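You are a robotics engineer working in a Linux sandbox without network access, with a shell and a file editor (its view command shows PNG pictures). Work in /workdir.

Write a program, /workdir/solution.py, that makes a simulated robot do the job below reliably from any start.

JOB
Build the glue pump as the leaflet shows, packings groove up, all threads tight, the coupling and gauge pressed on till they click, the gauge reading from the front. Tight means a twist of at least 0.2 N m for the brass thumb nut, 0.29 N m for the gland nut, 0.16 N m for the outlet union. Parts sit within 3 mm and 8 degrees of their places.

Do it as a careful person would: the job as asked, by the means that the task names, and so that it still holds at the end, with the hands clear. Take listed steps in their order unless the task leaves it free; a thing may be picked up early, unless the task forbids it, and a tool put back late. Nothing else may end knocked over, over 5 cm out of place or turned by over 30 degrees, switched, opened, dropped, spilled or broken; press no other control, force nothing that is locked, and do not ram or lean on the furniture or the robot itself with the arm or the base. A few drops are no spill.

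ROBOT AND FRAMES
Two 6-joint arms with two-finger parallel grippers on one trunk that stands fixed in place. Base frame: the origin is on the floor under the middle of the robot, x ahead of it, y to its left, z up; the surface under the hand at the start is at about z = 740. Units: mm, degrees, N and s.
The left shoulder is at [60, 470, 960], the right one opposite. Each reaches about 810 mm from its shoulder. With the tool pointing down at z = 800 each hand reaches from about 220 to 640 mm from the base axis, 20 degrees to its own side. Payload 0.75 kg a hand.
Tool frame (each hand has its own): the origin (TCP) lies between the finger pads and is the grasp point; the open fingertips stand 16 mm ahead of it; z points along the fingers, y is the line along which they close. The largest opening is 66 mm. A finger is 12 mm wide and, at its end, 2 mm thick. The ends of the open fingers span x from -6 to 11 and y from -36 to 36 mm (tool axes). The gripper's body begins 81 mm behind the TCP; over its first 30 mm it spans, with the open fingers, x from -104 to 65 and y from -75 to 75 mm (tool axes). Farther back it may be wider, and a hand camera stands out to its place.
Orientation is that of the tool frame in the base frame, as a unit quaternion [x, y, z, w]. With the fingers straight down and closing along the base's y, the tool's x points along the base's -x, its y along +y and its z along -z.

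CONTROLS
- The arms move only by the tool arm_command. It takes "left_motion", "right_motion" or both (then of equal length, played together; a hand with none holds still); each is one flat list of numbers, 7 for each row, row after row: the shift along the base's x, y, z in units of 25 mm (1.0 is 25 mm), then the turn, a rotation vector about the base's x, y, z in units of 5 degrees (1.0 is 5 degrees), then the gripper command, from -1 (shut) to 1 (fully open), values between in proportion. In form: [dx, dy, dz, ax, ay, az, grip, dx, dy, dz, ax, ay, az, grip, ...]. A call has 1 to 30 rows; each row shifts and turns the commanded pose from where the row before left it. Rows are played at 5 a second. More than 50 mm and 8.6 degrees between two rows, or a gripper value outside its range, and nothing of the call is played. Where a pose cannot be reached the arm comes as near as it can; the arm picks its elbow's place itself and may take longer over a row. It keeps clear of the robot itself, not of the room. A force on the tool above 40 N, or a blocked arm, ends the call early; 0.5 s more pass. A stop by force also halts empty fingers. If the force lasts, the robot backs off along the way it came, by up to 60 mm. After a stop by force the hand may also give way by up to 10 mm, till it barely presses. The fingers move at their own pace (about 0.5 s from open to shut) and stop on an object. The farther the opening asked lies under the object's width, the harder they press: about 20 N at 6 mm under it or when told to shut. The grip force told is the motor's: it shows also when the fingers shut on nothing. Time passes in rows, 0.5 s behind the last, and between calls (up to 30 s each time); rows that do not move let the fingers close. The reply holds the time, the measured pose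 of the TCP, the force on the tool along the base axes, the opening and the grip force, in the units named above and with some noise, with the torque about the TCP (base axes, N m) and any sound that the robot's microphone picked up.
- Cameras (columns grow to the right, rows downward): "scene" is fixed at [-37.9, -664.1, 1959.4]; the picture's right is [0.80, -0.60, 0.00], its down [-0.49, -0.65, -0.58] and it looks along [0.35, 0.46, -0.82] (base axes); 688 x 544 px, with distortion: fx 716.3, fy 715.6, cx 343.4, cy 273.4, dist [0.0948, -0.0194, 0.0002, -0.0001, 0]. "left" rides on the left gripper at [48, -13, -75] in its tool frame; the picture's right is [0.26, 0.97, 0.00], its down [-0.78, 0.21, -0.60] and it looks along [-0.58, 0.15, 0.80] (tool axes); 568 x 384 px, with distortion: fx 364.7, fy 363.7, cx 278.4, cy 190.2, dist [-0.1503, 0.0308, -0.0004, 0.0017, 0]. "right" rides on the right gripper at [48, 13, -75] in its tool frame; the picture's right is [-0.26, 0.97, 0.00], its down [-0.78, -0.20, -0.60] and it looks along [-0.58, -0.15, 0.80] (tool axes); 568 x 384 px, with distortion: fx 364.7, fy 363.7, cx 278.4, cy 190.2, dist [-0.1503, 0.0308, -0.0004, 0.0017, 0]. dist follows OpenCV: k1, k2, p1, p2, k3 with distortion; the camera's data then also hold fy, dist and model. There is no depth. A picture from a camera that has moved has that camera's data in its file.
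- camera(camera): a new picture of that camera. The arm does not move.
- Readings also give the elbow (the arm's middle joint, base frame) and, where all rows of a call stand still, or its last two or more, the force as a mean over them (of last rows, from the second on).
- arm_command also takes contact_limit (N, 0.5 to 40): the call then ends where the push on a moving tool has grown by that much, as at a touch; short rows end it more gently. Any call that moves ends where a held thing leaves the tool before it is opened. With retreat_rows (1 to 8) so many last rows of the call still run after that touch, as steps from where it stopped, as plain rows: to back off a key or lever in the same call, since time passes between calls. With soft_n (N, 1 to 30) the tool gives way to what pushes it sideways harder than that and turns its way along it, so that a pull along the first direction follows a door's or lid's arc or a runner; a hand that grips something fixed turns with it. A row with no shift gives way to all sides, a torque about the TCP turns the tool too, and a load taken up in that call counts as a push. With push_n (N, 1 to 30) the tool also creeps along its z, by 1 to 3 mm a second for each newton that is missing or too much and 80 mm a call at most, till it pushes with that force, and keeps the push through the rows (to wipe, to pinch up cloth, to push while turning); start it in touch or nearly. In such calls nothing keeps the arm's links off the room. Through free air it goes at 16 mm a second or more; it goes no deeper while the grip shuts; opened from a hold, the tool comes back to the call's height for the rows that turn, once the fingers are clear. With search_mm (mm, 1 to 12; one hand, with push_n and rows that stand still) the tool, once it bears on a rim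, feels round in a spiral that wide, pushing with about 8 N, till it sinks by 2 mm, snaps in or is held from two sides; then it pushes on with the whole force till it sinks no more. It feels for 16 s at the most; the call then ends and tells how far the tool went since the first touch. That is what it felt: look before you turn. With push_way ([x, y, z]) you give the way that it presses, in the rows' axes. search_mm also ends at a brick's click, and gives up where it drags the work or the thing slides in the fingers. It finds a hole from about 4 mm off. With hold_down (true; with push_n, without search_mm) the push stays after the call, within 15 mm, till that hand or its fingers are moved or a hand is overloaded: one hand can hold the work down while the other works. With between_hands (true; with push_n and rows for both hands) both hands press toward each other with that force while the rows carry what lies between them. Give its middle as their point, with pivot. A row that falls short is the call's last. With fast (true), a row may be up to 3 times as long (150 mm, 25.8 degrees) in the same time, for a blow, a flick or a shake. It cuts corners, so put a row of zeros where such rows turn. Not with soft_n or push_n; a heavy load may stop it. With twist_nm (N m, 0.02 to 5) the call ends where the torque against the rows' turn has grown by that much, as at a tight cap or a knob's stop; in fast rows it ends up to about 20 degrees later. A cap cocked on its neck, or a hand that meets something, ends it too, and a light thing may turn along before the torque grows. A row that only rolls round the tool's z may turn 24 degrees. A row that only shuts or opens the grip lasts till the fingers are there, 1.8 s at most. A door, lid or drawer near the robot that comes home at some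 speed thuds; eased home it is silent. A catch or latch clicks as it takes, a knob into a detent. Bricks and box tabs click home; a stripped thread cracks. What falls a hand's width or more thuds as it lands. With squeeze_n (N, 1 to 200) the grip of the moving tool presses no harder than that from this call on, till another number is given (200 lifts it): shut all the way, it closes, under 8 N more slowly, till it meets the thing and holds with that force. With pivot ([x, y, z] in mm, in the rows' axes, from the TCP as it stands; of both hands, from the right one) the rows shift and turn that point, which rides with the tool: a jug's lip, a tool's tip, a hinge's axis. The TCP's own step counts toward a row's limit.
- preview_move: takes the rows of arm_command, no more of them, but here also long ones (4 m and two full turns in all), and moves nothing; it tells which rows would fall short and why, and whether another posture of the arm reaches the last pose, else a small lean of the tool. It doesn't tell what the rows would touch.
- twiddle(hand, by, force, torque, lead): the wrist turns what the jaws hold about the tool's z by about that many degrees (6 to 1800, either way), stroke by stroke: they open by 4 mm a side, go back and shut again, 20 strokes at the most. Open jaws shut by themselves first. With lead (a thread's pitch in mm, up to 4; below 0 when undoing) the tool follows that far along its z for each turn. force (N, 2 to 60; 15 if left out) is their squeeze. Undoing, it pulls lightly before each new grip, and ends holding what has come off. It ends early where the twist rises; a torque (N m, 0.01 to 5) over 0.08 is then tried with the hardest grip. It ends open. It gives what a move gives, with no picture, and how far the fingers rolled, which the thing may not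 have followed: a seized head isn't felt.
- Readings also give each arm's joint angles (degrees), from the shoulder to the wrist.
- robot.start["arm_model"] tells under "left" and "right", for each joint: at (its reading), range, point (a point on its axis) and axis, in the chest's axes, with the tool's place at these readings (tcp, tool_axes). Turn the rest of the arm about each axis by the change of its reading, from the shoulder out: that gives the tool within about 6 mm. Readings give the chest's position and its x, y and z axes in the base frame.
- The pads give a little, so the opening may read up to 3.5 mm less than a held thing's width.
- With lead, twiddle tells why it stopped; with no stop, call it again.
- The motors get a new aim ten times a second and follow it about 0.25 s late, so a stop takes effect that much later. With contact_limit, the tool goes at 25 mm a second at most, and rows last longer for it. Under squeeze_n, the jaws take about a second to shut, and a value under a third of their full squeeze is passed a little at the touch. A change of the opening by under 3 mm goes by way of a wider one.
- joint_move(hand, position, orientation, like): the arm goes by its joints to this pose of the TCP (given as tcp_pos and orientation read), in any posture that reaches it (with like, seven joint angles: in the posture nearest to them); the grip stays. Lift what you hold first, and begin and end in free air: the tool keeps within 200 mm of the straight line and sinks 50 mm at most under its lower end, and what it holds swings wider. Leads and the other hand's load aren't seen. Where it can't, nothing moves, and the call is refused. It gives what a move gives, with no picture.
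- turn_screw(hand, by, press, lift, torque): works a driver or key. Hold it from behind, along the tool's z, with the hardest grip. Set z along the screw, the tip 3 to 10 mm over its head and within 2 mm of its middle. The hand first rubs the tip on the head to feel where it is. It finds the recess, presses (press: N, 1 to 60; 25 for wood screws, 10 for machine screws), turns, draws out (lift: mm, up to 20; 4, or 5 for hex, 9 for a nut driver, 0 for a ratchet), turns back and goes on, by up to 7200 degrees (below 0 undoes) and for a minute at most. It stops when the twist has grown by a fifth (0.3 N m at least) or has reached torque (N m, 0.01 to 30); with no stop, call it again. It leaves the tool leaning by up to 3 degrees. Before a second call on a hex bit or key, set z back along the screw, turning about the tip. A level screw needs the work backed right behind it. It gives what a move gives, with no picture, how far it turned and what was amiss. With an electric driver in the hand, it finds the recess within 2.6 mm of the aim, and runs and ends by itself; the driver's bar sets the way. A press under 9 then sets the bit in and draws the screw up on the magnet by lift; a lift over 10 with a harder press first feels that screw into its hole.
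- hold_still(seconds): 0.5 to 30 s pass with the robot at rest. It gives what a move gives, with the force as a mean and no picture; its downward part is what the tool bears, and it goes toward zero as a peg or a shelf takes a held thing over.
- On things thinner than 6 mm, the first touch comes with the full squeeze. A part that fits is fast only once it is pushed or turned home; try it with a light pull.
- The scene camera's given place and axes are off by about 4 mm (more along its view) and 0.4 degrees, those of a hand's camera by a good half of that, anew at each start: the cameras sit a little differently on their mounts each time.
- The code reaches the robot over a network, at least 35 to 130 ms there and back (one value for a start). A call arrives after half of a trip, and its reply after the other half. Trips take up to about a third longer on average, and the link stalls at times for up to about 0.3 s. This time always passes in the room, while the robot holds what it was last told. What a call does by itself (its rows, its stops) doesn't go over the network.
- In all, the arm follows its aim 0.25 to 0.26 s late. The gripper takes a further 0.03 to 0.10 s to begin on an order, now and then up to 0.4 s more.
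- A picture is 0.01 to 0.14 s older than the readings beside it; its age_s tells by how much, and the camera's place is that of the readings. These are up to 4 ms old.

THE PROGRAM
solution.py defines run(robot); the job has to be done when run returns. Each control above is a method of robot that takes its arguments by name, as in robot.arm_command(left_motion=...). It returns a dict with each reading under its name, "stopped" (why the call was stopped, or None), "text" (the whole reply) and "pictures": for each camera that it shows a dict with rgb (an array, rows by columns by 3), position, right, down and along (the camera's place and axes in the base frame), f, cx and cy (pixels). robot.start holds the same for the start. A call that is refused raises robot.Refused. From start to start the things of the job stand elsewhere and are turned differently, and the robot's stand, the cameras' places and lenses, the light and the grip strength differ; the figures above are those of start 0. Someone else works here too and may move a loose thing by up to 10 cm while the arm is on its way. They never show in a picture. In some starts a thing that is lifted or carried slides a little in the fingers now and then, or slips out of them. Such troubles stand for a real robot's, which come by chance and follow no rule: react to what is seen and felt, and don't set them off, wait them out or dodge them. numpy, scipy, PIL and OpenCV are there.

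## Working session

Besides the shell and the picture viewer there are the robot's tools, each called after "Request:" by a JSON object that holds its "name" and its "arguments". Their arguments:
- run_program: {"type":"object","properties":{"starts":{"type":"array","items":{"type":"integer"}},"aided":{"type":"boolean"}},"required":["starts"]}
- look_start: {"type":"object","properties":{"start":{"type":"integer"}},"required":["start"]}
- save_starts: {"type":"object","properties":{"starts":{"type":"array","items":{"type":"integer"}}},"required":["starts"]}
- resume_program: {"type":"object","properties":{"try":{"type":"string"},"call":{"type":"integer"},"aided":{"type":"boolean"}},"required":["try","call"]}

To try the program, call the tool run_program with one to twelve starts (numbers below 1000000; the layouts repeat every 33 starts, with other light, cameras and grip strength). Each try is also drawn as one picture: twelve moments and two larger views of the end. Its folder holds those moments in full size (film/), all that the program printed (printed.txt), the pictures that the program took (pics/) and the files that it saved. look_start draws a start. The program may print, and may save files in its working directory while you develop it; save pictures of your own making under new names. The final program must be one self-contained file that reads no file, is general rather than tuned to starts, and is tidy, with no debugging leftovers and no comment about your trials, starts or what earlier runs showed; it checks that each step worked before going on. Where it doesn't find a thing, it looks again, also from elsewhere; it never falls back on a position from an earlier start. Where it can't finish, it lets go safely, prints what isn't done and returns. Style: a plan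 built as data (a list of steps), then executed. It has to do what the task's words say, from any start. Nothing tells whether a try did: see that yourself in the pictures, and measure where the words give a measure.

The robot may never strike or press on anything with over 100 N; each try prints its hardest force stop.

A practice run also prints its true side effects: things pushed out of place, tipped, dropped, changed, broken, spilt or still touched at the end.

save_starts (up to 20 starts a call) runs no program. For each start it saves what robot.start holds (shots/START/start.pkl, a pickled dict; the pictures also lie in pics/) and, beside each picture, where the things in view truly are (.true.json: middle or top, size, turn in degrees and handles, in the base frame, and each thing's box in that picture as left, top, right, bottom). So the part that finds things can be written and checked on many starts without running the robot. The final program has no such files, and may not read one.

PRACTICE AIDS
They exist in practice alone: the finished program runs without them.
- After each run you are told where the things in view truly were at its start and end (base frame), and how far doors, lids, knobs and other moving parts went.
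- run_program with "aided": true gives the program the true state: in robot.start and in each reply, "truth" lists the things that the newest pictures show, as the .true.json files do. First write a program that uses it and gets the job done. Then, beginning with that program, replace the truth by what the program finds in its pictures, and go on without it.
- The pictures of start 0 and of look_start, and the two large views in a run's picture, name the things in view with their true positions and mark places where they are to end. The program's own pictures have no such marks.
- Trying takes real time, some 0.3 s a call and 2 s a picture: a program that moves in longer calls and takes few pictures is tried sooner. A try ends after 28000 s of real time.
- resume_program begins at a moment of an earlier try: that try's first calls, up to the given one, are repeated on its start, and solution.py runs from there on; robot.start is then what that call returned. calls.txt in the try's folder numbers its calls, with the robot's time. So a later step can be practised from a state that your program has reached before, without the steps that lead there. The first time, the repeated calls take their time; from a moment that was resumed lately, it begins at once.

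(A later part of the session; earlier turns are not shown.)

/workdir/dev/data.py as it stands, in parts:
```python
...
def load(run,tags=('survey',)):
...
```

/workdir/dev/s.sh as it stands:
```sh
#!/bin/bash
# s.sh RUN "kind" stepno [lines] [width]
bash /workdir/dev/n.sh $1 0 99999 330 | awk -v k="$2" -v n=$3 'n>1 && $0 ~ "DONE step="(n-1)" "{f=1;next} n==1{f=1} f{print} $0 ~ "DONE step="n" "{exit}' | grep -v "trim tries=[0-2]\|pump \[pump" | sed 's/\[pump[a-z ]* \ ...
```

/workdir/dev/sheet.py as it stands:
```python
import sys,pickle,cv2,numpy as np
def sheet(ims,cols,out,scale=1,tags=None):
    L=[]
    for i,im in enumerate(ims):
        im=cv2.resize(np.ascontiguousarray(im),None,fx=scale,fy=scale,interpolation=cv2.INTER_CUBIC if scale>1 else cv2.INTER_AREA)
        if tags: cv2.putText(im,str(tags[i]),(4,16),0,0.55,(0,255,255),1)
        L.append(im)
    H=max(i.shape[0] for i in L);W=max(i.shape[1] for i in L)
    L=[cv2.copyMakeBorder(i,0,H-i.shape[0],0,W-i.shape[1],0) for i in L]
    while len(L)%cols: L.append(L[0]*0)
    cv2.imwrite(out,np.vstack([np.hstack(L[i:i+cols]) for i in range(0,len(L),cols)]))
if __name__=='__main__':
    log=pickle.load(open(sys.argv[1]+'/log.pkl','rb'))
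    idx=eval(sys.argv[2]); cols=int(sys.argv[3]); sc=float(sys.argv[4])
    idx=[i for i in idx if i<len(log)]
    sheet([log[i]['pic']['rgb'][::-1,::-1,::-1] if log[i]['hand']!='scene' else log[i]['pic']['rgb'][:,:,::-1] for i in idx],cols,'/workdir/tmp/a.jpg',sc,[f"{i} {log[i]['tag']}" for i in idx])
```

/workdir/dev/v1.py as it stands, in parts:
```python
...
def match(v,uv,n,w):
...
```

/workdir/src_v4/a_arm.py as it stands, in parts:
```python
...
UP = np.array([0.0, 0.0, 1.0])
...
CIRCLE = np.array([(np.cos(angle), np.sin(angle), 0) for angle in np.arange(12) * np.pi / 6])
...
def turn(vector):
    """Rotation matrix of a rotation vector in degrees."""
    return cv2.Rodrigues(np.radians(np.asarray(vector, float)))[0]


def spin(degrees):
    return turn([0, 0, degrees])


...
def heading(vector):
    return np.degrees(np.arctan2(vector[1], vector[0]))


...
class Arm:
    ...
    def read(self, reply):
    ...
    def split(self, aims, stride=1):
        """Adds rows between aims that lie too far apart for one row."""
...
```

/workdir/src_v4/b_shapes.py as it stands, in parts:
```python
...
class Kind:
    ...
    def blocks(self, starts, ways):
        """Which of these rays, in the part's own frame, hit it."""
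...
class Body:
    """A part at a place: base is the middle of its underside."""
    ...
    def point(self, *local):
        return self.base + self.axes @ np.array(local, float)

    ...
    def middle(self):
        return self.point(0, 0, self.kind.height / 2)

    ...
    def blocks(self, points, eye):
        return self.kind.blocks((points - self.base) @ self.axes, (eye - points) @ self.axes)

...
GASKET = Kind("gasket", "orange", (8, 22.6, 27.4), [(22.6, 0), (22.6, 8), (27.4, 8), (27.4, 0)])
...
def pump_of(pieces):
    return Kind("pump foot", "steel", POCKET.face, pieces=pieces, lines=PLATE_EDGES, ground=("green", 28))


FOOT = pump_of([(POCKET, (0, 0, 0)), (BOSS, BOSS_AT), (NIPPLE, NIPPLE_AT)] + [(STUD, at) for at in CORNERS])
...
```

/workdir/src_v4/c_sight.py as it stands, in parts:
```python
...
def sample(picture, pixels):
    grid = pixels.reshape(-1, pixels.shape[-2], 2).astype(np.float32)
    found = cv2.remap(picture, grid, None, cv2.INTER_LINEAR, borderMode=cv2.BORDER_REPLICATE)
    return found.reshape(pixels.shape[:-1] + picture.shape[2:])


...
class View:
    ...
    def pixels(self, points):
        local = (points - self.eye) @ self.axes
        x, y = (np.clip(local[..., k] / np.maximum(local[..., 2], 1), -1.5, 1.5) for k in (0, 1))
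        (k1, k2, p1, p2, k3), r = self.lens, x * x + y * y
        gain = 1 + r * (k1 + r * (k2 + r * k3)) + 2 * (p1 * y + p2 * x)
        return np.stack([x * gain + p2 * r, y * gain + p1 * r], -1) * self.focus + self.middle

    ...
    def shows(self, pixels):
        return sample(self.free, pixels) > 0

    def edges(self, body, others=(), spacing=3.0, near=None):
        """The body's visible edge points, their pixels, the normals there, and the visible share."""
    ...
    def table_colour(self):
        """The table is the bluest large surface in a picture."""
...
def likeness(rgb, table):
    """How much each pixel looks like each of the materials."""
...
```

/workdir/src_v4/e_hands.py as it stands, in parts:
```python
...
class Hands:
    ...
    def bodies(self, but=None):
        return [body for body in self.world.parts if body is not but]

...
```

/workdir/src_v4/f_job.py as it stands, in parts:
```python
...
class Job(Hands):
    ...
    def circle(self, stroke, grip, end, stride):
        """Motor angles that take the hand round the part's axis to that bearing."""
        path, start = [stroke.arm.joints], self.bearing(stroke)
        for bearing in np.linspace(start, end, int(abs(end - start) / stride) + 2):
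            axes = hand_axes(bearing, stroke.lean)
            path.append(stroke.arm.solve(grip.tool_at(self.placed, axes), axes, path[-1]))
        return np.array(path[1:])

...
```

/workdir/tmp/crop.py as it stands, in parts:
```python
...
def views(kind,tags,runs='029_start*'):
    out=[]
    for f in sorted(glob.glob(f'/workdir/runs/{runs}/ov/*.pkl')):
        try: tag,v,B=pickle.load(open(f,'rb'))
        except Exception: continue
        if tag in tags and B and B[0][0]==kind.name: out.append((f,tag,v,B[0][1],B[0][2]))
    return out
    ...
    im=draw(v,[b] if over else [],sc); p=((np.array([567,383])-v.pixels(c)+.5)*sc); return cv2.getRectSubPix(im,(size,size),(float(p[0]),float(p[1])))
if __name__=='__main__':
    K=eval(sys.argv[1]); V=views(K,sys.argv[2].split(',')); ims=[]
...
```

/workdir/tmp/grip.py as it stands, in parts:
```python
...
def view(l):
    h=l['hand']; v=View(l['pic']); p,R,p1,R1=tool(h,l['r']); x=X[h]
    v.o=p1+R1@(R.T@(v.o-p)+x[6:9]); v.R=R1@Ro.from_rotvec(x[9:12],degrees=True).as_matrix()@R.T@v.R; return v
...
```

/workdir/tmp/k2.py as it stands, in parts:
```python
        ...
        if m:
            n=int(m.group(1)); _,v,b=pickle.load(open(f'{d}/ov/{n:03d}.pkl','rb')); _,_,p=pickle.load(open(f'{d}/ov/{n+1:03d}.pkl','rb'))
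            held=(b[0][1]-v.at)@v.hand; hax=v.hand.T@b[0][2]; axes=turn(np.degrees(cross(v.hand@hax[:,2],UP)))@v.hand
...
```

View /workdir/tmp/a.jpg

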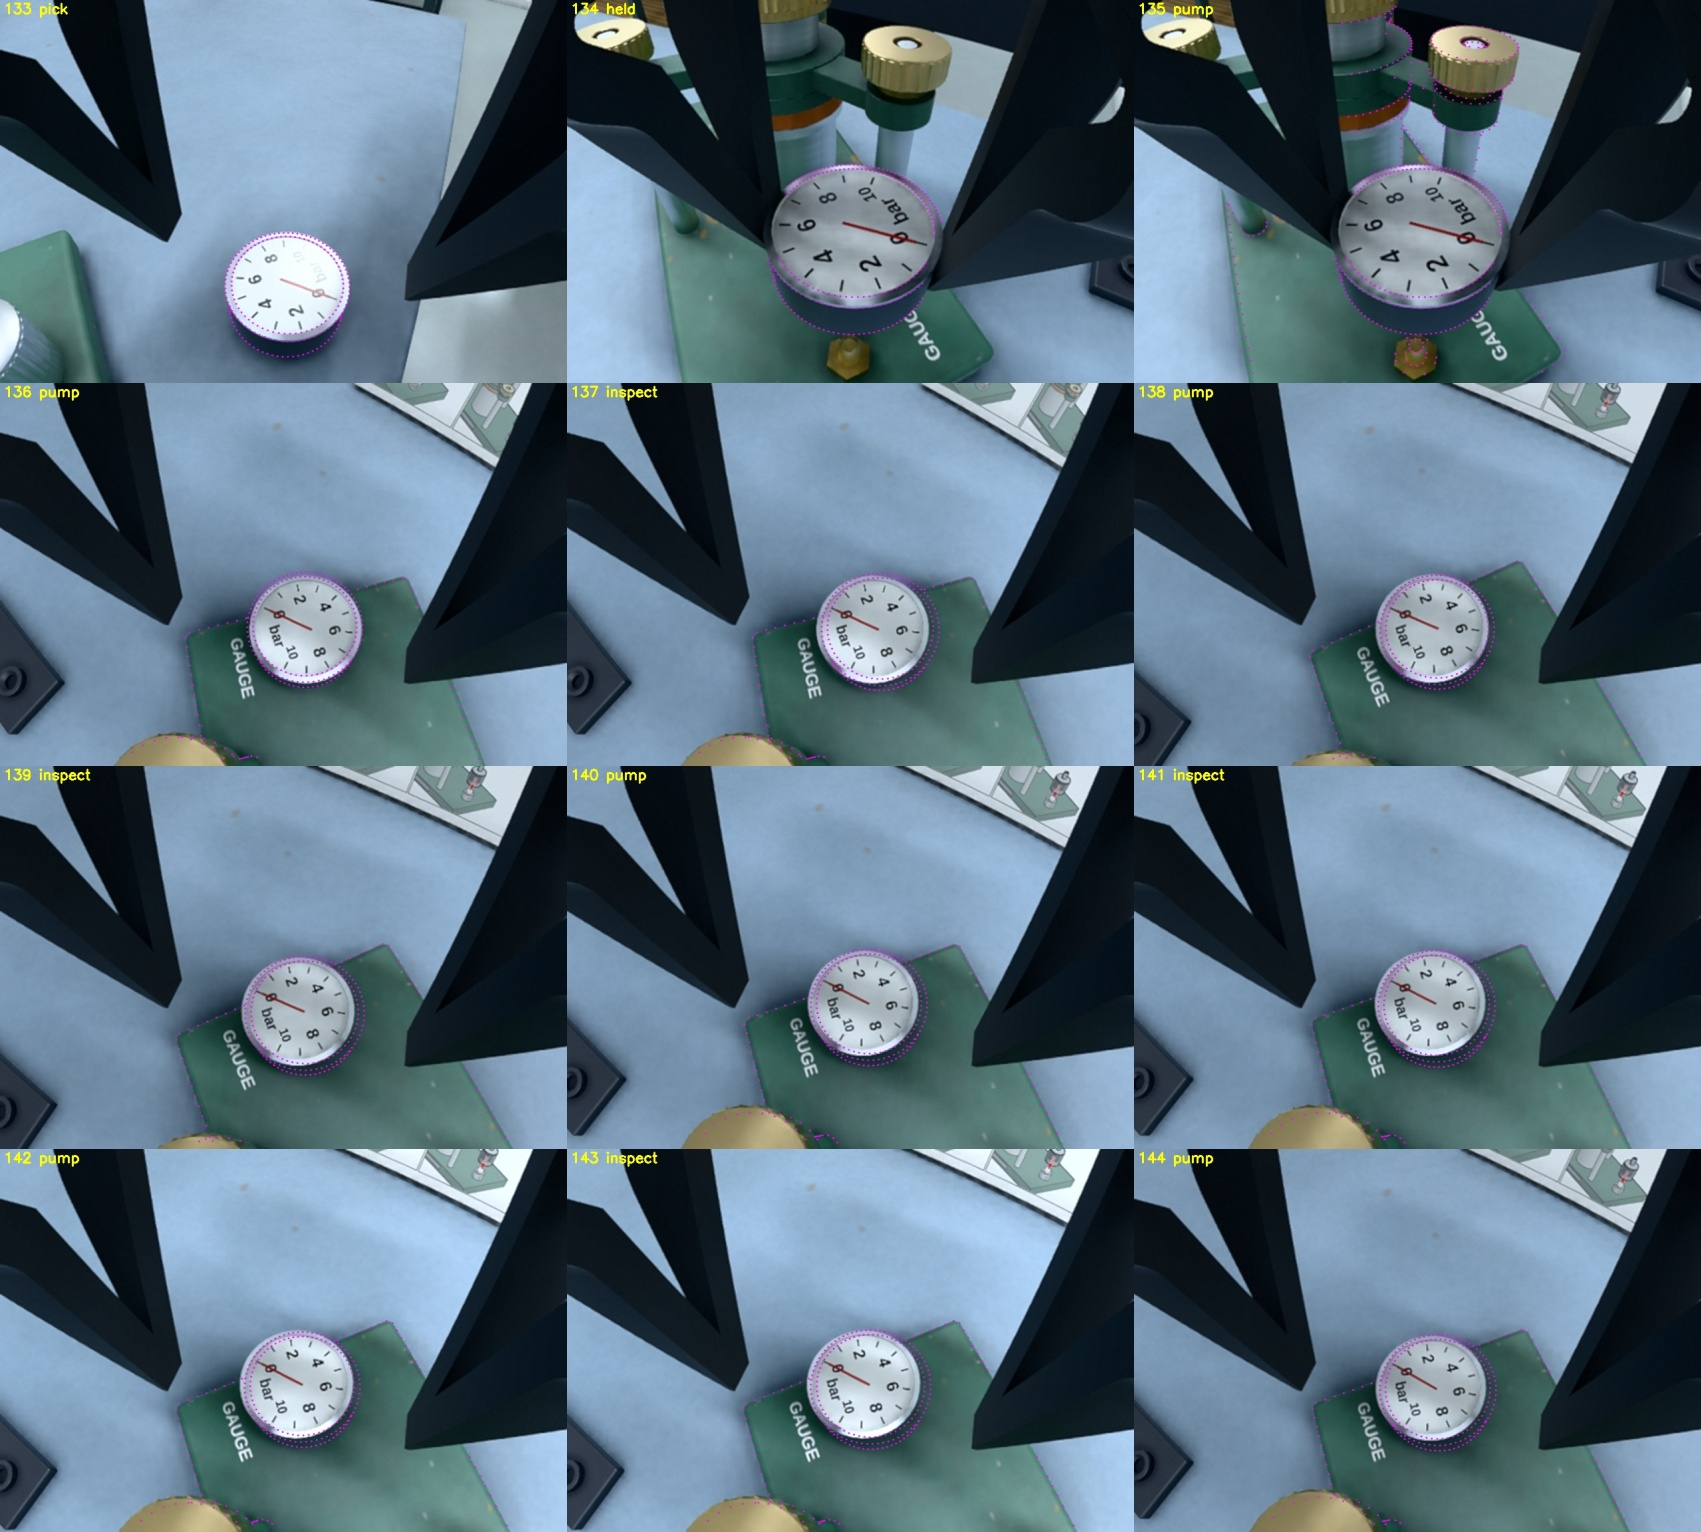

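```bash
cd /workdir; cat dev/ed.py; cat tmp/e2.py | head -30; grep -h "inspect \[gasket" runs/03[3-6]*/notes.txt | wc -l; for d in runs/036*; do echo $d; grep "inspect \[gasket" $d/notes.txt | sed 's/.*\(s0\.[0-9]* v[0-9.]*\)\] \[pump.*d=/\1 d=/; s/all=.*truth//'; done; cat tmp/k3.py
```

```text
W='/workdir/src/d_world.py'; H='/workdir/src/e_hands.py'; A='/workdir/src/a_arm.py'; J='/workdir/src/f_job.py'; B='/workdir/src/b_shapes.py'; C='/workdir/src/c_sight.py'
def sub(path, old, new, count=1):
    s=open(path).read(); assert s.count(old)==count,(path,old,s.count(old)); open(path,'w').write(s.replace(old,new))
def between(path, start, end, new):
    s=open(path).read(); assert s.count(start)==1,(path,start,s.count(start)); i=s.index(start); j=s.index(end,i+1); open(path,'w').write(s[:i]+new+s[j:])
import sys; sys.path[:0]=['/workdir/tmp']
from crop import *
View.picture=property(lambda s:s.__dict__['pic'] if 'pic' in s.__dict__ else cv2.GaussianBlur(s.rgb.astype(np.float32),(0,0),.7))
V=[x for x in views(CASTING,['pick','inspect'],'033_start*') if 'start28' not in x[0]][::2][:5]+views(CASTING,['inspect'],'033_start*')[:4]
for f,tag,v,b,ax in V: v.__dict__['pic']=v.picture
def make(r,top,bot,hole,half,az,R,hub,hz,bi,bo,ch,bt):
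    box=Kind('b','steel',(43,14,18),[(bi,14,0),(bi,bt-1.5),(ch,bt),(bo,bt),(bo,hz,0),(hub,hz),(hub,0)])
    ear=Kind('e','green',(17,4,12),[(hole,bot,0),(hole,top),(r,top),(r,bot)])
    lines=[(*spin(a)@[30,s*half,az],*spin(a)@[R-r+1,s*half,az]) for a in(90,210,330) for s in(-1,1)]
    return Kind('c','steel',box.face,pieces=[(box,(0,0,0))]+[(ear,spin(a)[:,0]*R) for a in(90,210,330)],lines=lines,ground=('table',48))
p=[11,17.3,6,4.6,8,15,58,28.3,19,13.5,18,15,43]; steps=[.25,.5,.7,.15,.3,1,.2,.2,.5,.2,.15,.2,0]
def score(p,show=False):
    k=make(*p); F=[v.fit(Body(k,b,ax),doubt=(4,4,1.5,.01,.01,2)) for f,tag,v,b,ax in V]
    if show: print(' '.join(f'{x.support:.2f}' for x in F)); return F
    return np.mean([x.support for x in F])
print(score(p))
for it in range(2):
    for i,d in enumerate(steps):
        if d: p[i]=round(max([p[i]+k*d for k in(-2,-1,0,1,2)],key=lambda x:score(p[:i]+[x]+p[i+1:])),2)
    print(p,round(score(p),3),flush=True)
F=score(p,True); sheet([crop(v,x,600) for (f,tag,v,b,ax),x in zip(V,F)][2:8],3,'/workdir/tmp/b.jpg'); print([round(x.base[2]-740,1) for x in F])
20
runs/036_start1
s0.45 v0.69 d=[0.7 0.3 0.6] tilt=2.81 =gasket(433,97,93 t16 y-137) #27
runs/036_start11
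s0.47 v0.69 d=[ 0.4 -0.2  2.8] tilt=0.59 =gasket(472,86,93 t13 y-161) #27
runs/036_start16
s0.46 v0.54 d=[-0.8  0.0 -2.1] tilt=5.50 =gasket(502,-38,96 t22 y-159) #32
runs/036_start26
s0.46 v0.68 d=[ 0.6 -0.6  2.9] tilt=0.95 =gasket(462,106,93 t16 y-117) #27
runs/036_start31
s0.40 v0.66 d=[-0.5 -0.3  1.8] tilt=1.74 =gasket(468,14,93 t16 y-1) #25
runs/036_start35
s0.48 v0.68 d=[0.6 0.7 0.6] tilt=1.84 =gasket(421,142,93 t15 y-79) #25
runs/036_start4
s0.44 v0.67 d=[0.4 0.3 0.5] tilt=2.59 =gasket(422,169,93 t16 y-113) #33
runs/036_start51
runs/036_start57
s0.45 v0.71 d=[0.6 0.3 2.9] tilt=0.89 =gasket(500,100,94 t18 y-137) #36
runs/036_start6
s0.35 v0.63 d=[-0.2 -0.6 -2.5] tilt=3.07 =gasket(456,77,95 t20 y-122) #25
runs/036_start60
s0.62 v0.68 d=[-0.1 -0.6  0.8] tilt=2.40 =gasket(359,111,86 t0 y134) #32
runs/036_start9
s0.39 v0.61 d=[ 0.5 -0.3 -0.7] tilt=1.01 =gasket(432,140,96 t24 y74) #27
import sys,glob,pickle,json; sys.path[:0]=['/workdir/dev','/workdir/src']
import lab; from f_job import *
class R: pass
rows=[]
for s in range(33):
    r=R(); r.start=pickle.load(open(f'shots/{s}/start.pkl','rb')); arms=[Arm(r,n,[]) for n in('left','right')]
    T={}
    for f in glob.glob(f'shots/{s}/pics/*.true.json'):
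        j=json.load(open(f))
        for t in (j if isinstance(j,list) else j['things']): T[t['name'],tuple(np.round(t['centre']))]=t
    foot=[t for t in T.values() if t['name']=='pump foot'][0]
    ax=spin(foot['yaw']); b=Body(FOOT,np.r_[foot['centre'][:2],740]-13.3*ax[:,1],ax)
    pts=[(0,0,0),*CORNERS,BOSS_AT,NIPPLE_AT]
    d=np.array([[norm((b.point(*p)-a.shoulder)[:2]) for p in pts] for a in arms])
    near=[]
    for t in T.values():
        if t is foot: continue
        l=(np.array(t['centre'])-b.base)@ax; g=np.maximum(abs(l[:2]-[0,11])-[122,60],0)
        if norm(g)<75: near.append((t['name'].split()[-1][:5],int(norm(g))))
    rows.append((d.min(0)[0],s,b.base[:2].round(),round(foot['yaw']),d.min(0).round(),d.argmin(0),sorted(near,key=lambda n:n[1])[:4]))
for r in sorted(rows,key=lambda r:-r[0]): print(*r[1:])
a=arms[0]; print(a.points, a.limits)
```

```bash
cd /workdir; cat tmp/crop.py; cat > tmp/g1.py <<'E'
import sys,glob,pickle,re,time; sys.path[:0]=['/workdir/dev','/workdir/src']
import lab; from f_job import *
from sheet import sheet
def overlay(view,bodies,txt='',size=150):
    im=cv2.resize(np.ascontiguousarray(view.rgb[::-1,::-1,::-1]),None,fx=2,fy=2,interpolation=cv2.INTER_CUBIC); W=np.array([567,383])
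    b=bodies[0]
    for p in view.edges(b,bodies[1:],4)[1]: cv2.circle(im,tuple(((W-p+.5)*2*16-8).astype(int).tolist()),16,(255,0,255),-1,cv2.LINE_AA,4)
    c=((W-view.pixels(b.middle()))*2).astype(int); im=cv2.getRectSubPix(im,(size*2+60,size*2+60),(float(c[0]),float(c[1]))); cv2.putText(im,txt,(5,20),0,.55,(0,255,255),2); return im
def cases(kind,tag,pat='03[3-6]*'):
    for d in sorted(glob.glob('/workdir/runs/'+pat)):
        try: L=open(d+'/notes.txt').read().split('\n')
        except: continue
        for l in L:
            if re.match(rf'\d+ {tag} \[{kind.name} ',l):
                n=int(l.split('#')[-1]); t,v,bs=pickle.load(open(f'{d}/ov/{n:03d}.pkl','rb')); yield d.split('/')[-1],n,l,v,bs
def pump_at(k,base,axes): return Body(pump_of([*FOOT.pieces,*[(s.kind,s.at) for s in PLAN[:k]]]),base,axes)
if __name__=='__main__':
  ims=[]
  for d,n,l,v,bs in cases(GASKET,'inspect'):
    pump=pump_at(4,*bs[1][1:]); t0=time.time(); fits=[]
    for tilt,level,count in (0,82,1),(0,88,1),(0,96,1),(9,86,8),(17,89,8),(9,93,8):
        for a in np.arange(count)*360/count:
            fits.append(v.fit(Body(GASKET,pump.point(0,0,level),turn(spin(a)[:,0]*tilt)),[pump],reach=2,doubt=(1.5,1.5,3,6,6,1)))
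    def orange(b):
        pts=b.base+(25*CIRCLE+8*UP)@b.axes.T; pts=np.vstack([pts,b.base+(25*CIRCLE@spin(15)+8*UP)@b.axes.T]); px=v.pixels(pts); ok=v.shows(px)&~pump.blocks(pts+.004*(v.eye-pts),v.eye)
        return likeness(sample(v.picture,px),v.table_colour())['orange'][ok].mean()
    fits.sort(key=lambda f:-f.support)
    print(d,l.split('truth=')[1],' | '.join(f"s{f.support:.2f} o{orange(f):.2f} z{f.middle()[2]-pump.base[2]:.0f} t{f.tilt():.0f} h{heading(-f.axes[:,2]):.0f}" for f in fits[:1]+[max(fits,key=lambda f:f.support*orange(f))]),round(time.time()-t0,1))
    f=max(fits,key=lambda f:f.support*orange(f)); ims.append(overlay(v,[f,pump],d[4:]+' '+l.split('truth=')[1][-18:]))
  sheet(ims,5,'/workdir/tmp/a.jpg',1)
E
OMP_NUM_THREADS=1 python3 tmp/g1.py
```

```text
import sys,pickle,glob; sys.path[:0]=['/workdir/dev','/workdir/src']
import lab; from f_job import *
from sheet import sheet
from data import draw
def views(kind,tags,runs='029_start*'):
    out=[]
    for f in sorted(glob.glob(f'/workdir/runs/{runs}/ov/*.pkl')):
        try: tag,v,B=pickle.load(open(f,'rb'))
        except Exception: continue
        if tag in tags and B and B[0][0]==kind.name: out.append((f,tag,v,B[0][1],B[0][2]))
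    return out
def crop(v,b,size=400,over=True):
    c=b.point(0,0,b.kind.height/2); w=(max(b.kind.radius,b.kind.height/2)*1.5)*364/norm(c-v.eye); sc=size/2/w
    im=draw(v,[b] if over else [],sc); p=((np.array([567,383])-v.pixels(c)+.5)*sc); return cv2.getRectSubPix(im,(size,size),(float(p[0]),float(p[1])))
if __name__=='__main__':
    K=eval(sys.argv[1]); V=views(K,sys.argv[2].split(',')); ims=[]
    for f,tag,v,b,ax in [V[i] for i in np.unique(np.linspace(0,len(V)-1,int(sys.argv[3])).astype(int))]:
        fit=v.fit(Body(K,b,ax),reach=3); im=crop(v,fit); cv2.putText(im,f'{f[23:-11]} {f[-7:-4]} {tag} {fit.support:.2f}',(4,16),0,.55,(0,255,255),1); ims.append(im)
    sheet(ims,4,'/workdir/tmp/a.jpg')
033_start0 gasket(434,0,86 t0 y22) #20 s0.67 o0.73 z86 t0 h10 | s0.66 o0.78 z86 t4 h-173 0.4
033_start12 gasket(406,135,86 t0 y-142) #21 s0.61 o0.69 z86 t3 h-121 | s0.55 o0.94 z87 t11 h132 0.4
033_start13 gasket(409,116,86 t0 y99) #22 s0.70 o0.90 z85 t1 h-163 | s0.70 o0.90 z85 t1 h-163 0.4
033_start19 gasket(383,98,95 t19 y-5) #20 s0.43 o0.82 z90 t11 h79 | s0.43 o0.92 z90 t10 h48 0.4
033_start24 gasket(498,98,94 t18 y-136) #22 s0.79 o1.00 z93 t18 h79 | s0.79 o1.00 z93 t18 h79 0.3
033_start27 gasket(360,108,95 t21 y-51) #31 s0.49 o0.58 z91 t15 h-50 | s0.48 o1.00 z96 t12 h95 0.4
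033_start28 gasket(457,16,93 t16 y149) #22 s0.72 o1.00 z92 t18 h169 | s0.72 o1.00 z92 t18 h169 0.4
033_start3 gasket(431,55,86 t0 y-51) #20 s0.66 o0.96 z86 t0 h48 | s0.65 o0.99 z86 t1 h112 0.4
033_start8 gasket(469,190,86 t0 y104) #24 s0.69 o0.78 z86 t0 h108 | s0.69 o0.81 z86 t1 h106 0.4
036_start1 gasket(433,97,93 t16 y-137) #27 s0.55 o1.00 z94 t12 h178 | s0.55 o1.00 z94 t12 h178 0.4
036_start11 gasket(472,86,93 t13 y-161) #27 s0.70 o1.00 z94 t13 h-171 | s0.70 o1.00 z94 t13 h-171 0.4
036_start16 gasket(502,-38,96 t22 y-159) #32 s0.52 o0.78 z95 t16 h-123 | s0.52 o0.78 z95 t16 h-123 0.4
036_start26 gasket(462,106,93 t16 y-117) #27 s0.74 o1.00 z93 t15 h172 | s0.74 o1.00 z93 t15 h172 0.4
036_start31 gasket(468,14,93 t16 y-1) #25 s0.76 o1.00 z93 t15 h-105 | s0.76 o1.00 z93 t15 h-105 0.4
036_start35 gasket(421,142,93 t15 y-79) #25 s0.73 o1.00 z93 t15 h-150 | s0.73 o1.00 z93 t15 h-150 0.4
036_start4 gasket(422,169,93 t16 y-113) #33 s0.50 o0.95 z92 t18 h-178 | s0.50 o0.95 z92 t18 h-178 0.4
036_start57 gasket(500,100,94 t18 y-137) #36 s0.75 o1.00 z94 t18 h-168 | s0.75 o1.00 z94 t18 h-168 0.3
036_start6 gasket(456,77,95 t20 y-122) #25 s0.46 o1.00 z94 t17 h140 | s0.46 o1.00 z94 t17 h140 0.4
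036_start60 gasket(359,111,86 t0 y134) #32 s0.62 o0.51 z87 t3 h12 | s0.44 o0.99 z89 t15 h-178 0.4
036_start9 gasket(432,140,96 t24 y74) #27 s0.52 o0.62 z89 t16 h-45 | s0.40 o0.88 z93 t17 h173 0.4
```

View /workdir/tmp/a.jpg

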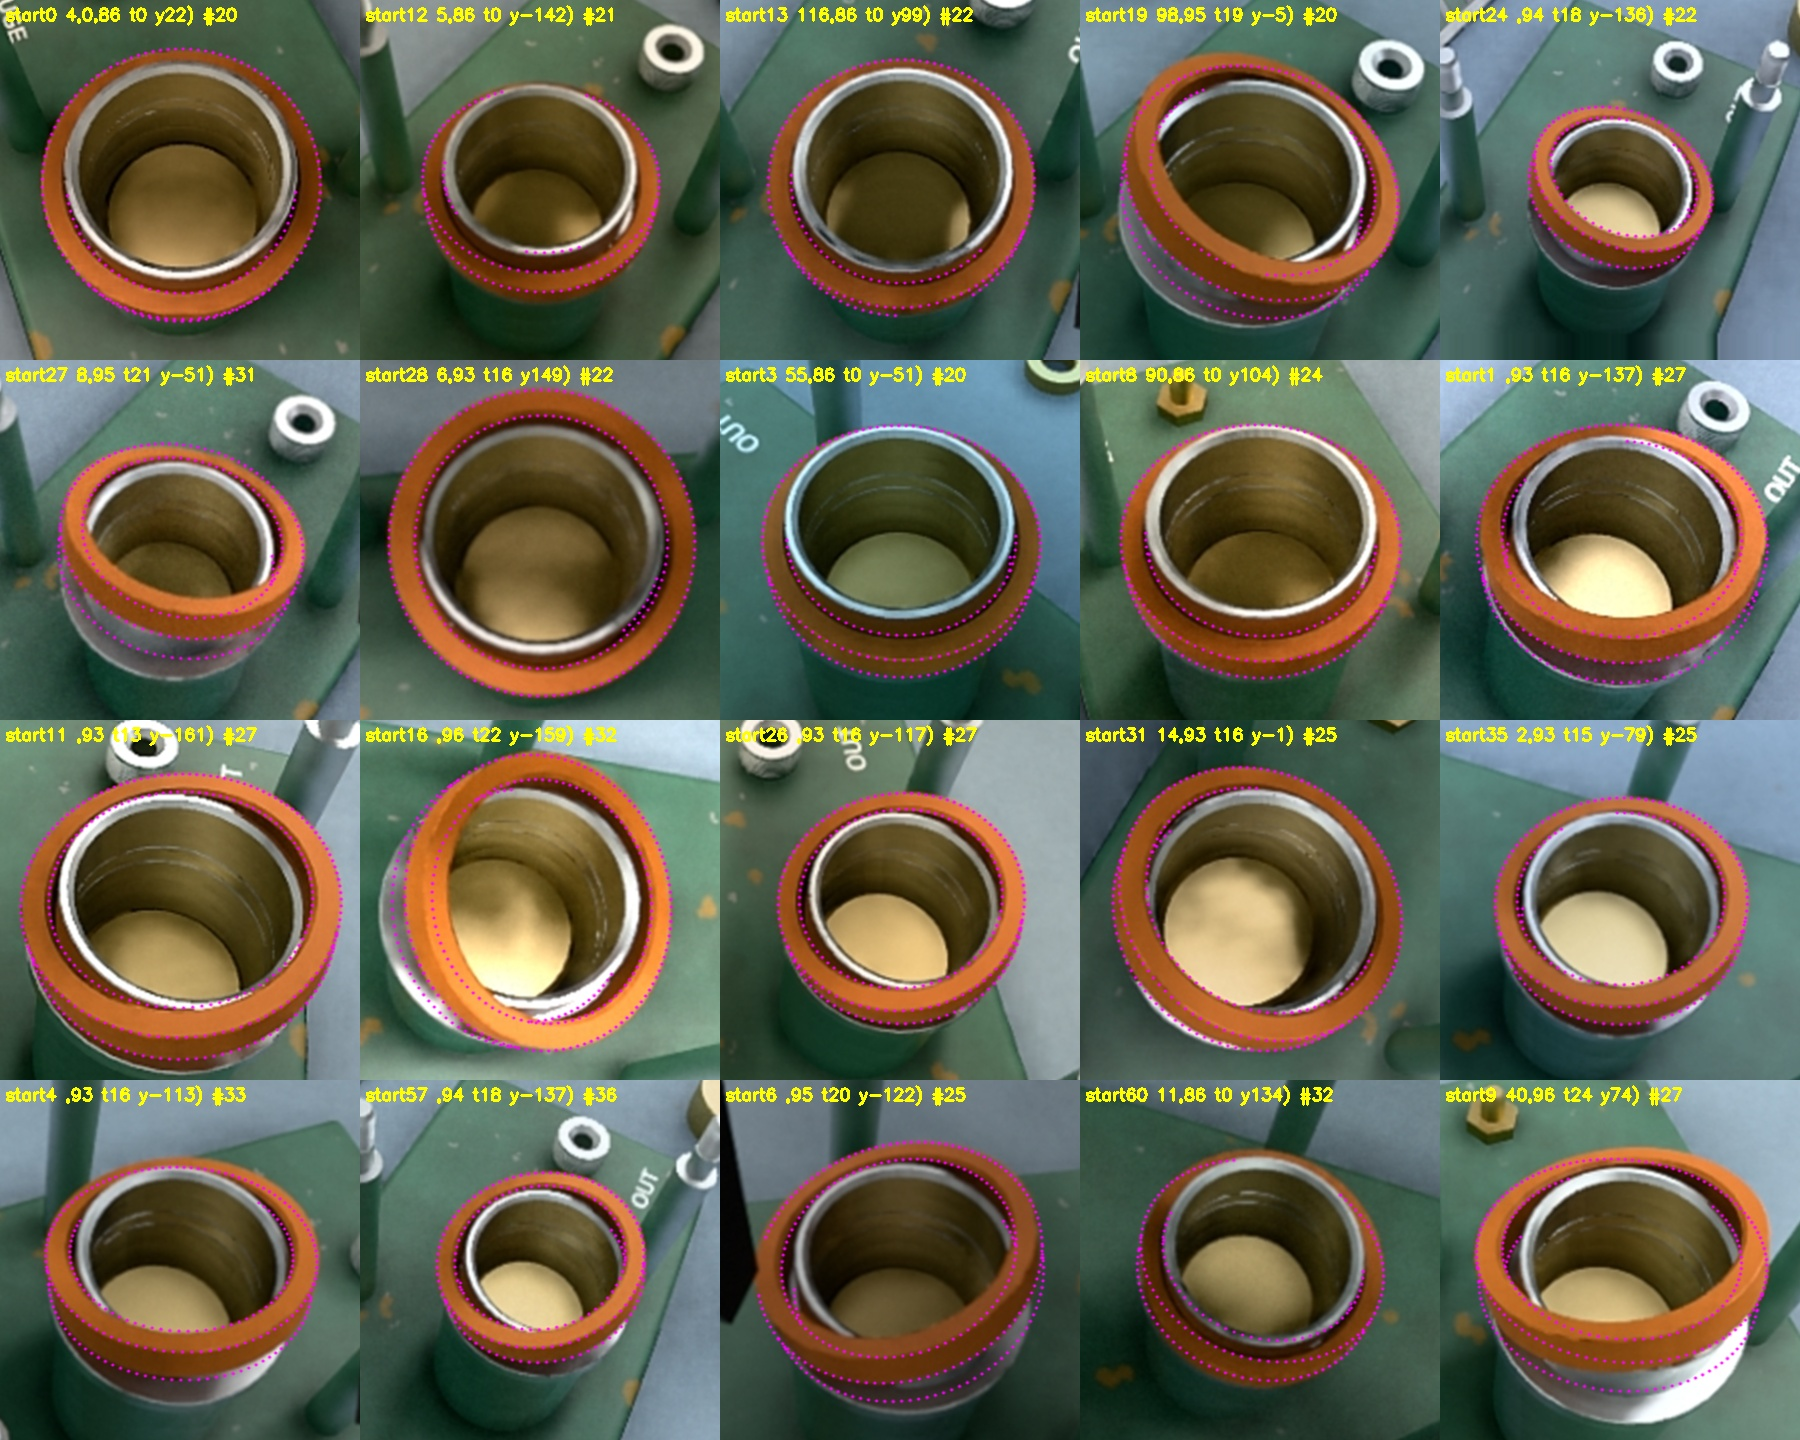

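```bash
cd /workdir; python3 - <<'E'
s=open('tmp/g1.py').read()
s=s.replace("for tilt,level,count in (0,82,1),(0,88,1),(0,96,1),(9,86,8),(17,89,8),(9,93,8):","for tilt,level,count in (0,82,1),(0,88,1),(0,96,1),(9,86,12),(16,89,12),(22,92,12),(6,95,12):")
s=s.replace("Body(GASKET,pump.point(0,0,level),turn(spin(a)[:,0]*tilt))","Body(GASKET,pump.point(0,0,level)+spin(a)[:,0]*max(tilt-14,0)/3,turn(spin(a)[:,1]*tilt))").replace("f=max(fits,key=lambda f:f.support*orange(f)); ims","f=fits[0]; ims").replace("reach=2,doubt=(1.5,1.5,3,6,6,1)","doubt=(2,2,3,6,6,1)")
open('tmp/g1.py','w').write(s)
E
OMP_NUM_THREADS=1 python3 tmp/g1.py | cut -d'|' -f1
```

```text
033_start0 gasket(434,0,86 t0 y22) #20 s0.67 o0.73 z86 t0 h26 
033_start12 gasket(406,135,86 t0 y-142) #21 s0.59 o0.76 z86 t1 h106 
033_start13 gasket(409,116,86 t0 y99) #22 s0.71 o0.90 z85 t1 h-162 
033_start19 gasket(383,98,95 t19 y-5) #20 s0.52 o0.96 z94 t16 h36 
033_start24 gasket(498,98,94 t18 y-136) #22 s0.79 o1.00 z94 t18 h79 
033_start27 gasket(360,108,95 t21 y-51) #31 s0.69 o1.00 z96 t20 h102 
033_start28 gasket(457,16,93 t16 y149) #22 s0.74 o1.00 z92 t18 h177 
033_start3 gasket(431,55,86 t0 y-51) #20 s0.66 o0.96 z86 t0 h52 
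033_start8 gasket(469,190,86 t0 y104) #24 s0.69 o0.79 z86 t0 h107 
036_start1 gasket(433,97,93 t16 y-137) #27 s0.73 o1.00 z93 t16 h158 
036_start11 gasket(472,86,93 t13 y-161) #27 s0.58 o1.00 z95 t15 h-173 
036_start16 gasket(502,-38,96 t22 y-159) #32 s0.66 o0.76 z95 t22 h-109 
036_start26 gasket(462,106,93 t16 y-117) #27 s0.71 o1.00 z93 t16 h170 
036_start31 gasket(468,14,93 t16 y-1) #25 s0.75 o1.00 z93 t15 h-105 
036_start35 gasket(421,142,93 t15 y-79) #25 s0.73 o1.00 z93 t15 h-150 
036_start4 gasket(422,169,93 t16 y-113) #33 s0.69 o1.00 z93 t16 h-168 
036_start57 gasket(500,100,94 t18 y-137) #36 s0.75 o1.00 z94 t18 h-169 
036_start6 gasket(456,77,95 t20 y-122) #25 s0.62 o1.00 z95 t20 h118 
036_start60 gasket(359,111,86 t0 y134) #32 s0.63 o0.52 z87 t3 h12 
036_start9 gasket(432,140,96 t24 y74) #27 s0.64 o1.00 z96 t23 h-169 
```

```bash
cd /workdir; for r in 036_start1 036_start11 036_start26 036_start35 036_start60 036_start9 033_start0 033_start12 033_start13 033_start3 033_start8; do echo == $r; bash dev/s.sh $r x 5 30 130 | grep "held\|hover\|sunk\|wigg\|plan\|down\|push"; done; grep -n -A14 "def hook" src_v3/f_job.py
```

```text
== 036_start1
197 plan kind=gasket arm=left lean=0 cost=0.56 relay=None
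207 held s0.66 v0.50 moved=[ 0.2 0.2 -1.2] tilt=[-1.0 -0.2 -0.1] #24
209 hover d=[ 1.4 -0.9 5.6] F=[-15.4 14.9 1.4] op=5.30
210 sunk d=[ 2.0 -0.8 -2.4] F=[-7.7 7.0 4.1] op=5.50
212 wiggled d=[ 3.2 0.2 -4.0] F=[ 9.2 -7.6 12.0] op=5.90
214 wiggled d=[ 1.3 -0.2 -4.4] F=[ 0.3 0.2 10.8] op=6.00
== 036_start11
182 plan kind=gasket arm=left lean=8 cost=8.06 relay=None
193 held s0.48 v0.46 moved=[-1.9 0.5 -0.6] tilt=[-0.8 1.7 1.2] #24
201 hover d=[ 0.5 -0.7 3.8] F=[-2.7 2.1 2.6] op=3.80
202 sunk d=[-0.7 0.1 -5.0] F=[-11.7 9.2 0.7] op=3.80
204 wiggled d=[ 1.6 0.6 -5.4] F=[ 3.5 -1.6 9.6] op=3.80
== 036_start26
150 plan kind=gasket arm=left lean=0 cost=2.39 relay=None
159 held s0.73 v0.44 moved=[-3.0 0.0 0.1] tilt=[-0.9 0.1 0.1] #24
163 hover d=[ 0.8 -0.5 3.5] F=[-13.0 11.9 1.4] op=3.40
164 sunk d=[ 1.8 -1.2 -1.5] F=[-7.4 6.7 5.5] op=3.40
166 wiggled d=[ 2.3 -0.4 -2.9] F=[11.4 -9.9 10.9] op=3.40
168 wiggled d=[ 0.6 -0.7 -4.3] F=[ 3.4 -1.8 8.9] op=3.40
== 036_start35
169 plan kind=gasket arm=left lean=0 cost=0.72 relay=None
179 held s0.61 v0.46 moved=[-0.2 -0.1 0.6] tilt=[-0.4 0.1 -0.0] #22
183 hover d=[ 0.9 -0.5 3.4] F=[-6.3 5.9 2.8] op=3.50
184 sunk d=[ 0.8 -0.4 -2.1] F=[-6.4 5.3 4.8] op=3.50
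186 wiggled d=[ 1.7 1.0 -4.4] F=[0.7 0.3 9.9] op=3.90
== 036_start60
164 plan kind=gasket arm=left lean=0 cost=0.71 relay=None
178 plan kind=gasket arm=left lean=0 cost=2.42 relay=None
187 TROUBLE why=the left arm was stopped: stopped in row 3 (left hand): the held thing left the tool
192 plan kind=gasket arm=left lean=8 cost=3.99 relay=None
202 plan kind=gasket arm=left lean=0 cost=4.66 relay=None
219 held s0.52 v0.47 moved=[-1.7 -1.5 0.7] tilt=[-0.9 -2.2 -0.3] #29
230 hover d=[0.6 0.3 2.3] F=[-3.2 4.2 3.4] op=3.40
231 sunk d=[ 1.4 -0.6 -1.4] F=[0.9 0.4 7.4] op=3.40
233 wiggled d=[ 0.9 1.9 -2.3] F=[-1.5 2.5 11.6] op=3.40
235 wiggled d=[-1.7 0.4 -6.2] F=[-6.0 6.4 6.2] op=3.40
== 036_start9
160 plan kind=gasket arm=left lean=0 cost=0.37 relay=None
172 held s0.65 v0.47 moved=[-0.7 -0.5 -0.5] tilt=[-1.0 -0.3 -0.1] #24
181 hover d=[ 0.1 -0.3 -0.2] F=[-15.4 13.1 0.0] op=5.00
182 sunk d=[ 1.1 -0.6 -0.9] F=[-3.5 3.3 5.7] op=5.00
184 wiggled d=[ 1.7 1.2 -4.3] F=[ 9.3 -5.7 11.1] op=5.60
== 033_start0
172 plan kind=gasket arm=left lean=-12 cost=17.14 relay=None
187 held s0.71 v0.49 moved=[-0.7 0.2 -0.6] tilt=[-1.0 0.5 -1.8] #18
== 033_start12
168 plan kind=gasket arm=left lean=0 cost=0.83 relay=None
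177 held s0.63 v0.50 moved=[ 0.0 0.7 -0.4] tilt=[-1.3 -0.9 -0.1] #19
== 033_start13
158 plan kind=gasket arm=left lean=-12 cost=6.49 relay=None
167 held s0.72 v0.47 moved=[0.0 0.1 1.1] tilt=[-0.4 0.0 -0.7] #18
182 held s0.74 v0.47 moved=[0.2 0.1 0.4] tilt=[-0.3 1.4 -0.5] #20
== 033_start3
175 plan kind=gasket arm=left lean=0 cost=5.35 relay=None
187 held s0.66 v0.49 moved=[-1.0 0.3 -0.2] tilt=[-0.8 0.2 0.1] #18
== 033_start8
210 plan kind=gasket arm=left lean=0 cost=0.82 relay=None
219 held s0.68 v0.47 moved=[0.7 0.1 0.0] tilt=[-0.8 0.2 0.0] #22
187:    def hook(self, step, end, axes):
188-        """Hooks the far side of a ring over a rim, and then draws the held side over it."""
189-        arm, point, rim, out = self.active, self.load.held.base, np.r_[end[:2], TABLE + step.entries[0]], axes[:, 1]
190-        tilted = turn(cross(UP, out) * 8) @ axes
191-        arm.go(arm.line(rim + 8 * UP + 3 * out - tilted @ point, tilted, 15))
192-        arm.trim(point, rim + 3 * out, 0.5)
193-        for down, over, turned in (1.5, 3, tilted), (2.5, -2, tilted), (3.5, -2, axes):
194-            arm.go(arm.line(rim - down * UP + over * out - turned @ point, turned, 2.5), learn=False)
195-            note("hook", **lab_where(self, rim))
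196-        if self.height() > step.entries[0] + self.failures:
197-            raise Trouble("it did not go over the rim")
198-
199-    # ---------------------------------------------------------- checking it
200-
201-    def find_on_pump(self, step, arm, axes):
```

```bash
cd /workdir; python3 tmp/k3.py | head -12; cat dev/mock.py
```

```text
5 [551.0  11.0] -87 [672.0 713.0 616.0 633.0 635.0 614.0] [0 0 0 1 1 0] [('ball', 49), ('nut', 51), ('gaske', 56), ('packi', 59)]
14 [539.0  -0.0] -85 [671.0 710.0 614.0 617.0 622.0 608.0] [1 0 0 1 1 0] [('pisto', 70)]
10 [504.0 -43.0] -1 [616.0 637.0 560.0 633.0 695.0 560.0] [1 0 1 1 1 1] [('nut', 47), ('cylin', 55), ('packi', 60)]
16 [501.0 -41.0] 88 [615.0 577.0 602.0 661.0 600.0 542.0] [1 1 1 0 0 1] [('nut', 35), ('ball', 41), ('packi', 44)]
31 [469.0  14.0] -90 [612.0 652.0 556.0 576.0 569.0 552.0] [0 0 0 1 1 0] [('nut', 51), ('packi', 65), ('nut', 69), ('ring', 74)]
28 [455.0  15.0] -86 [602.0 639.0 545.0 569.0 566.0 535.0] [0 0 0 1 1 0] [('nut', 52), ('nut', 53), ('packi', 55), ('cylin', 60)]
0 [433.0  -0.0] 23 [600.0 545.0 542.0 632.0 624.0 523.0] [1 0 1 1 0 1] [('ball', 51)]
24 [499.0 100.0] -87 [574.0 617.0 519.0 590.0 651.0 521.0] [0 0 0 0 0 0] []
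30 [452.0  62.0] 18 [566.0 514.0 573.0 614.0 606.0 521.0] [0 0 0 0 0 0] [('pisto', 70)]
11 [471.0  87.0] -75 [562.0 595.0 504.0 592.0 644.0 489.0] [0 0 0 0 1 0] [('nut', 55)]
15 [432.0  51.0] -99 [560.0 606.0 506.0 572.0 559.0 513.0] [0 0 0 0 1 0] [('ball', 46), ('cage', 57), ('packi', 62), ('seat', 65)]
3 [431.0  55.0] -73 [557.0 583.0 499.0 590.0 597.0 476.0] [0 0 0 1 1 0] [('nut', 57), ('nut', 63), ('gaske', 71)]
"""offline dry run of the planner: no contacts, no vision"""
import sys,pickle,json,glob,time,os,builtins; sys.path[:0]=['/workdir/dev','/workdir/src']
import lab; from f_job import *
import f_job,c_sight,e_hands,a_arm
KIND={n:lab.KINDS[k] for n,k in lab.NAMES.items()}
def things(s):
    T={}
    for f in glob.glob(f'/workdir/shots/{s}/pics/*.true.json'):
        d=json.load(open(f))
        for t in (d if isinstance(d,list) else d['things']): T[t['name'],round(t['centre'][0]/4),round(t['centre'][1]/4)]=t
    return list(T.values())
class Mock:
    class Refused(Exception): pass
    def __init__(s,n):
        s.start=pickle.load(open(f'/workdir/shots/{n}/start.pkl','rb')); s.start.setdefault('text',''); s.k={h:Arm(s,h,[]) for h in('left','right')}
        s.q={h:a.joints.copy() for h,a in s.k.items()}; s.c={h:a.forward(a.joints)[:2] for h,a in s.k.items()}; s.a=dict(s.q); s.op={h:66. for h in s.k}; s.t=0; s.n=0; s.job=None; s.worst={}
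    def reply(s,text=''):
        r=dict(stopped=None,text=text,clock=round(s.t))
        for h,a in s.k.items():
            p,R,_=a.forward(s.q[h]); r.update({h+'_tcp_pos':p,h+'_orientation':Rotation.from_matrix(R).as_quat(),h+'_joint angles':np.insert(s.q[h],2,0).tolist(),h+'_opening':s.op[h],h+'_contact_force':np.zeros(3),h+'_wrist_torque':np.zeros(3),h+'_finger_force':0})
        return r
    def move(s,h):
        a=s.k[h]; s.a[h]=a.inverse(*s.c[h],s.a[h]); sh=a.shares(s.q[h]); c=s.a[h]-sh[0]*a.SAG; s.q[h]=np.clip(s.q[h],c-sh[1]*a.FRICTION,c+sh[1]*a.FRICTION)
        s.bad('limit',-np.minimum(s.a[h]-a.limits[:,0],a.limits[:,1]-s.a[h]).min()); s.bad('body',into_body(a,s.q[h]).min(0).max()-3)
        if s.job and s.job.world.parts:
            p,R,_=a.forward(s.q[h]); P=p+hand_points(s.op[h],a.side)@R.T; W=s.job.world; x,y,r,top=pillars_of(s.job.bodies()).T[:,:,None]
            far=(np.hypot(x-p[0],y-p[1])>35)[:,0]
            s.bad('hit',-np.maximum(np.hypot(P[:,0]-x,P[:,1]-y)-r,P[:,2]-top)[far].min()+2)
            s.bad('wall',P[:,1].max()-W.wall+5); s.bad('leaflet',-(W.distances(W.from_leaflet,P)+np.minimum((P[:,2]-TABLE)/5,40))[P[:,2]<1010].min(initial=99)); s.bad('table',TABLE-P[:,2].min())
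    def bad(s,k,v):
        if v>0: s.worst[k]=max(s.worst.get(k,0),round(v))
    def arm_command(s,left_motion=None,right_motion=None,fast=False,**kw):
        h='left' if left_motion else 'right'; rows=np.reshape(left_motion or right_motion,(-1,7)); s.n+=1; m=3 if fast else 1
        assert len(rows)<=30
        if (norm(rows[:,:3],axis=1)*25>50*m).any() or (norm(rows[:,3:6],axis=1)*5>8.6*m).any(): raise s.Refused('row too long')
        for r in rows:
            p,R=s.c[h]; s.c[h]=(p+r[:3]*25,turn(r[3:6]*5)@R); s.op[h]=(r[6]+1)*33 or s.width; s.move(h); s.t+=.2
        s.t+=.6; r=s.reply()
        if 'twist_nm' in kw and s.job.turned>360*s.step.thread[0]-100: r['stopped']='the torque grew'
        return r
    def joint_move(s,hand,position,orientation,like):
        s.c[hand]=np.array(position),Rotation.from_quat(orientation).as_matrix(); s.move(hand); s.t+=1; return s.reply()
    def hold_still(s,seconds): return s.reply()
    def camera(s,camera):
        a=s.k[camera]; p,R,_=a.forward(s.q[camera]); C=R@a.mount[1]; s.pics+=1
        return dict(pictures={camera:dict(s.start['pictures'][camera],position=p+R@a.mount[0],right=C[:,0],down=C[:,1],along=C[:,2])})
    pics=0; width=20
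def fit(self,guess,others=(),*a,near=None,**kw):
    b=Body(guess.kind,guess.base,guess.axes); b.support=.1 if guess.kind in SUNKEN and kw.get('doubt',[0])[0]==.7 else .6; b.shown=self.edges(b,others,8,near)[3] if kw.get('doubt',[0])[0]!=.7 or guess.base[2]<TABLE+ROB[0].step.at[2]+1 else 0; return b
ROB=[None]
View.fit=fit; World.find_heading=staticmethod(lambda *a:None)
View.needle=lambda self,g:np.arange(360)==int(NEEDLE+heading(g.axes[:,0]))%360
Arm.twist=lambda s:1.; Grip.holds=lambda s,o:True; Arm.is_empty=lambda s:False
def survey(job):
    M=job.robot; W=job.world; T=things(M.layout); rng=np.random.default_rng(M.layout)
    for a in job.arms: a.regain_aim(); a.go(a.swing(*job.listed_pose(a,*PARK))); job.look(a)
    for t in T:
        k=KIND.get(t['name'])
        if k:
            ax=spin(t['yaw']); b=np.r_[t['centre'][:2],TABLE]-(ax@[0,11,0] if k is FOOT else 0)
            if sum(p.kind is k for p in W.parts)<LOOSE.get(k,1) and all(norm(p.base-b)>10 for p in W.parts): W.parts.append(Body(k,b,ax))
    for k,c in LOOSE.items():
        while sum(p.kind is k for p in W.parts)<c:
            b=np.r_[rng.uniform(230,540),rng.uniform(-400,550),TABLE]
            if all(norm(p.base-b)>p.kind.radius+k.radius+35 for p in W.parts): W.parts.append(Body(k,b,spin(rng.uniform(0,360))))
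    W.pump=next(p for p in W.parts if p.kind is FOOT)
    W.marked=W.bare
    W.wall=max(max(p.base[1] for p in W.parts)+70,600); F=W.pump.base; leaf=(W.GRID[...,0]>max(F[0]+170,575))&(abs(W.GRID[...,1]-F[1])<150)
    for p in W.parts: leaf&=norm(W.GRID-p.base,axis=2)>70
    W.from_leaflet=(ndimage.distance_transform_edt(~leaf)-ndimage.distance_transform_edt(leaf))*5; W.from_clutter=W.from_leaflet*0+99
Job.survey=survey
def dry(n,verbose):
    M=ROB[0]=Mock(n); M.layout=n; job=M.job=Job(M); out=[]; st={'turned':0}
    def note(tag,view=None,*b,**kw):
        if tag=='plan': out.append(f"{kw['arm'][0]}{kw['lean']}:{kw['cost']:.0f}{'R' if kw['relay'] is not None else ''}")
        if tag=='strokes': out.append(f"S{kw['arm'][0]}{kw['lean']}/{kw['first']-kw['last']}:{kw['cost']:.0f}"); st['turned']=0
        if tag=='stroke': st['turned']=kw['turned']
        if tag=='TROUBLE': out.append('!'+str(kw['why']))
        if tag in('aim','pick') and b[0].shown<(.15 if tag=='aim' else .6): out.append(f'{tag}{b[0].shown:.2f}')
    builtins.note=note; Arm.push=lambda s,*a:s.heard.append('snap') if job.placed else None
    job.survey(); t0=time.time(); line=[]
    for step in PLAN:
        M.worst={}; M.step=step; out.clear(); M.width=GRIPS[step.kind].width
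        try: job.carry_out(step)
        except Impasse as t: out.append('FAIL '+str(t)); job.load=job.placed=None; job.world.pump.kind=pump_of([*job.world.pump.kind.pieces,(step.kind,step.at)])
        line.append(step.kind.name.split()[-1][:4]+' '+' '.join(out)+(str(M.worst).replace("'",'').replace(' ','') if M.worst else ''))
    print(n,f't={M.t:.0f} calls={M.n} pics={M.pics} cpu={time.time()-t0:.0f} |',' | '.join(line),flush=True)
if __name__=='__main__':
    builtins.print_=print; f_job.print=lambda *a:None
    for n in sys.argv[1:]: dry(int(n),0)
```

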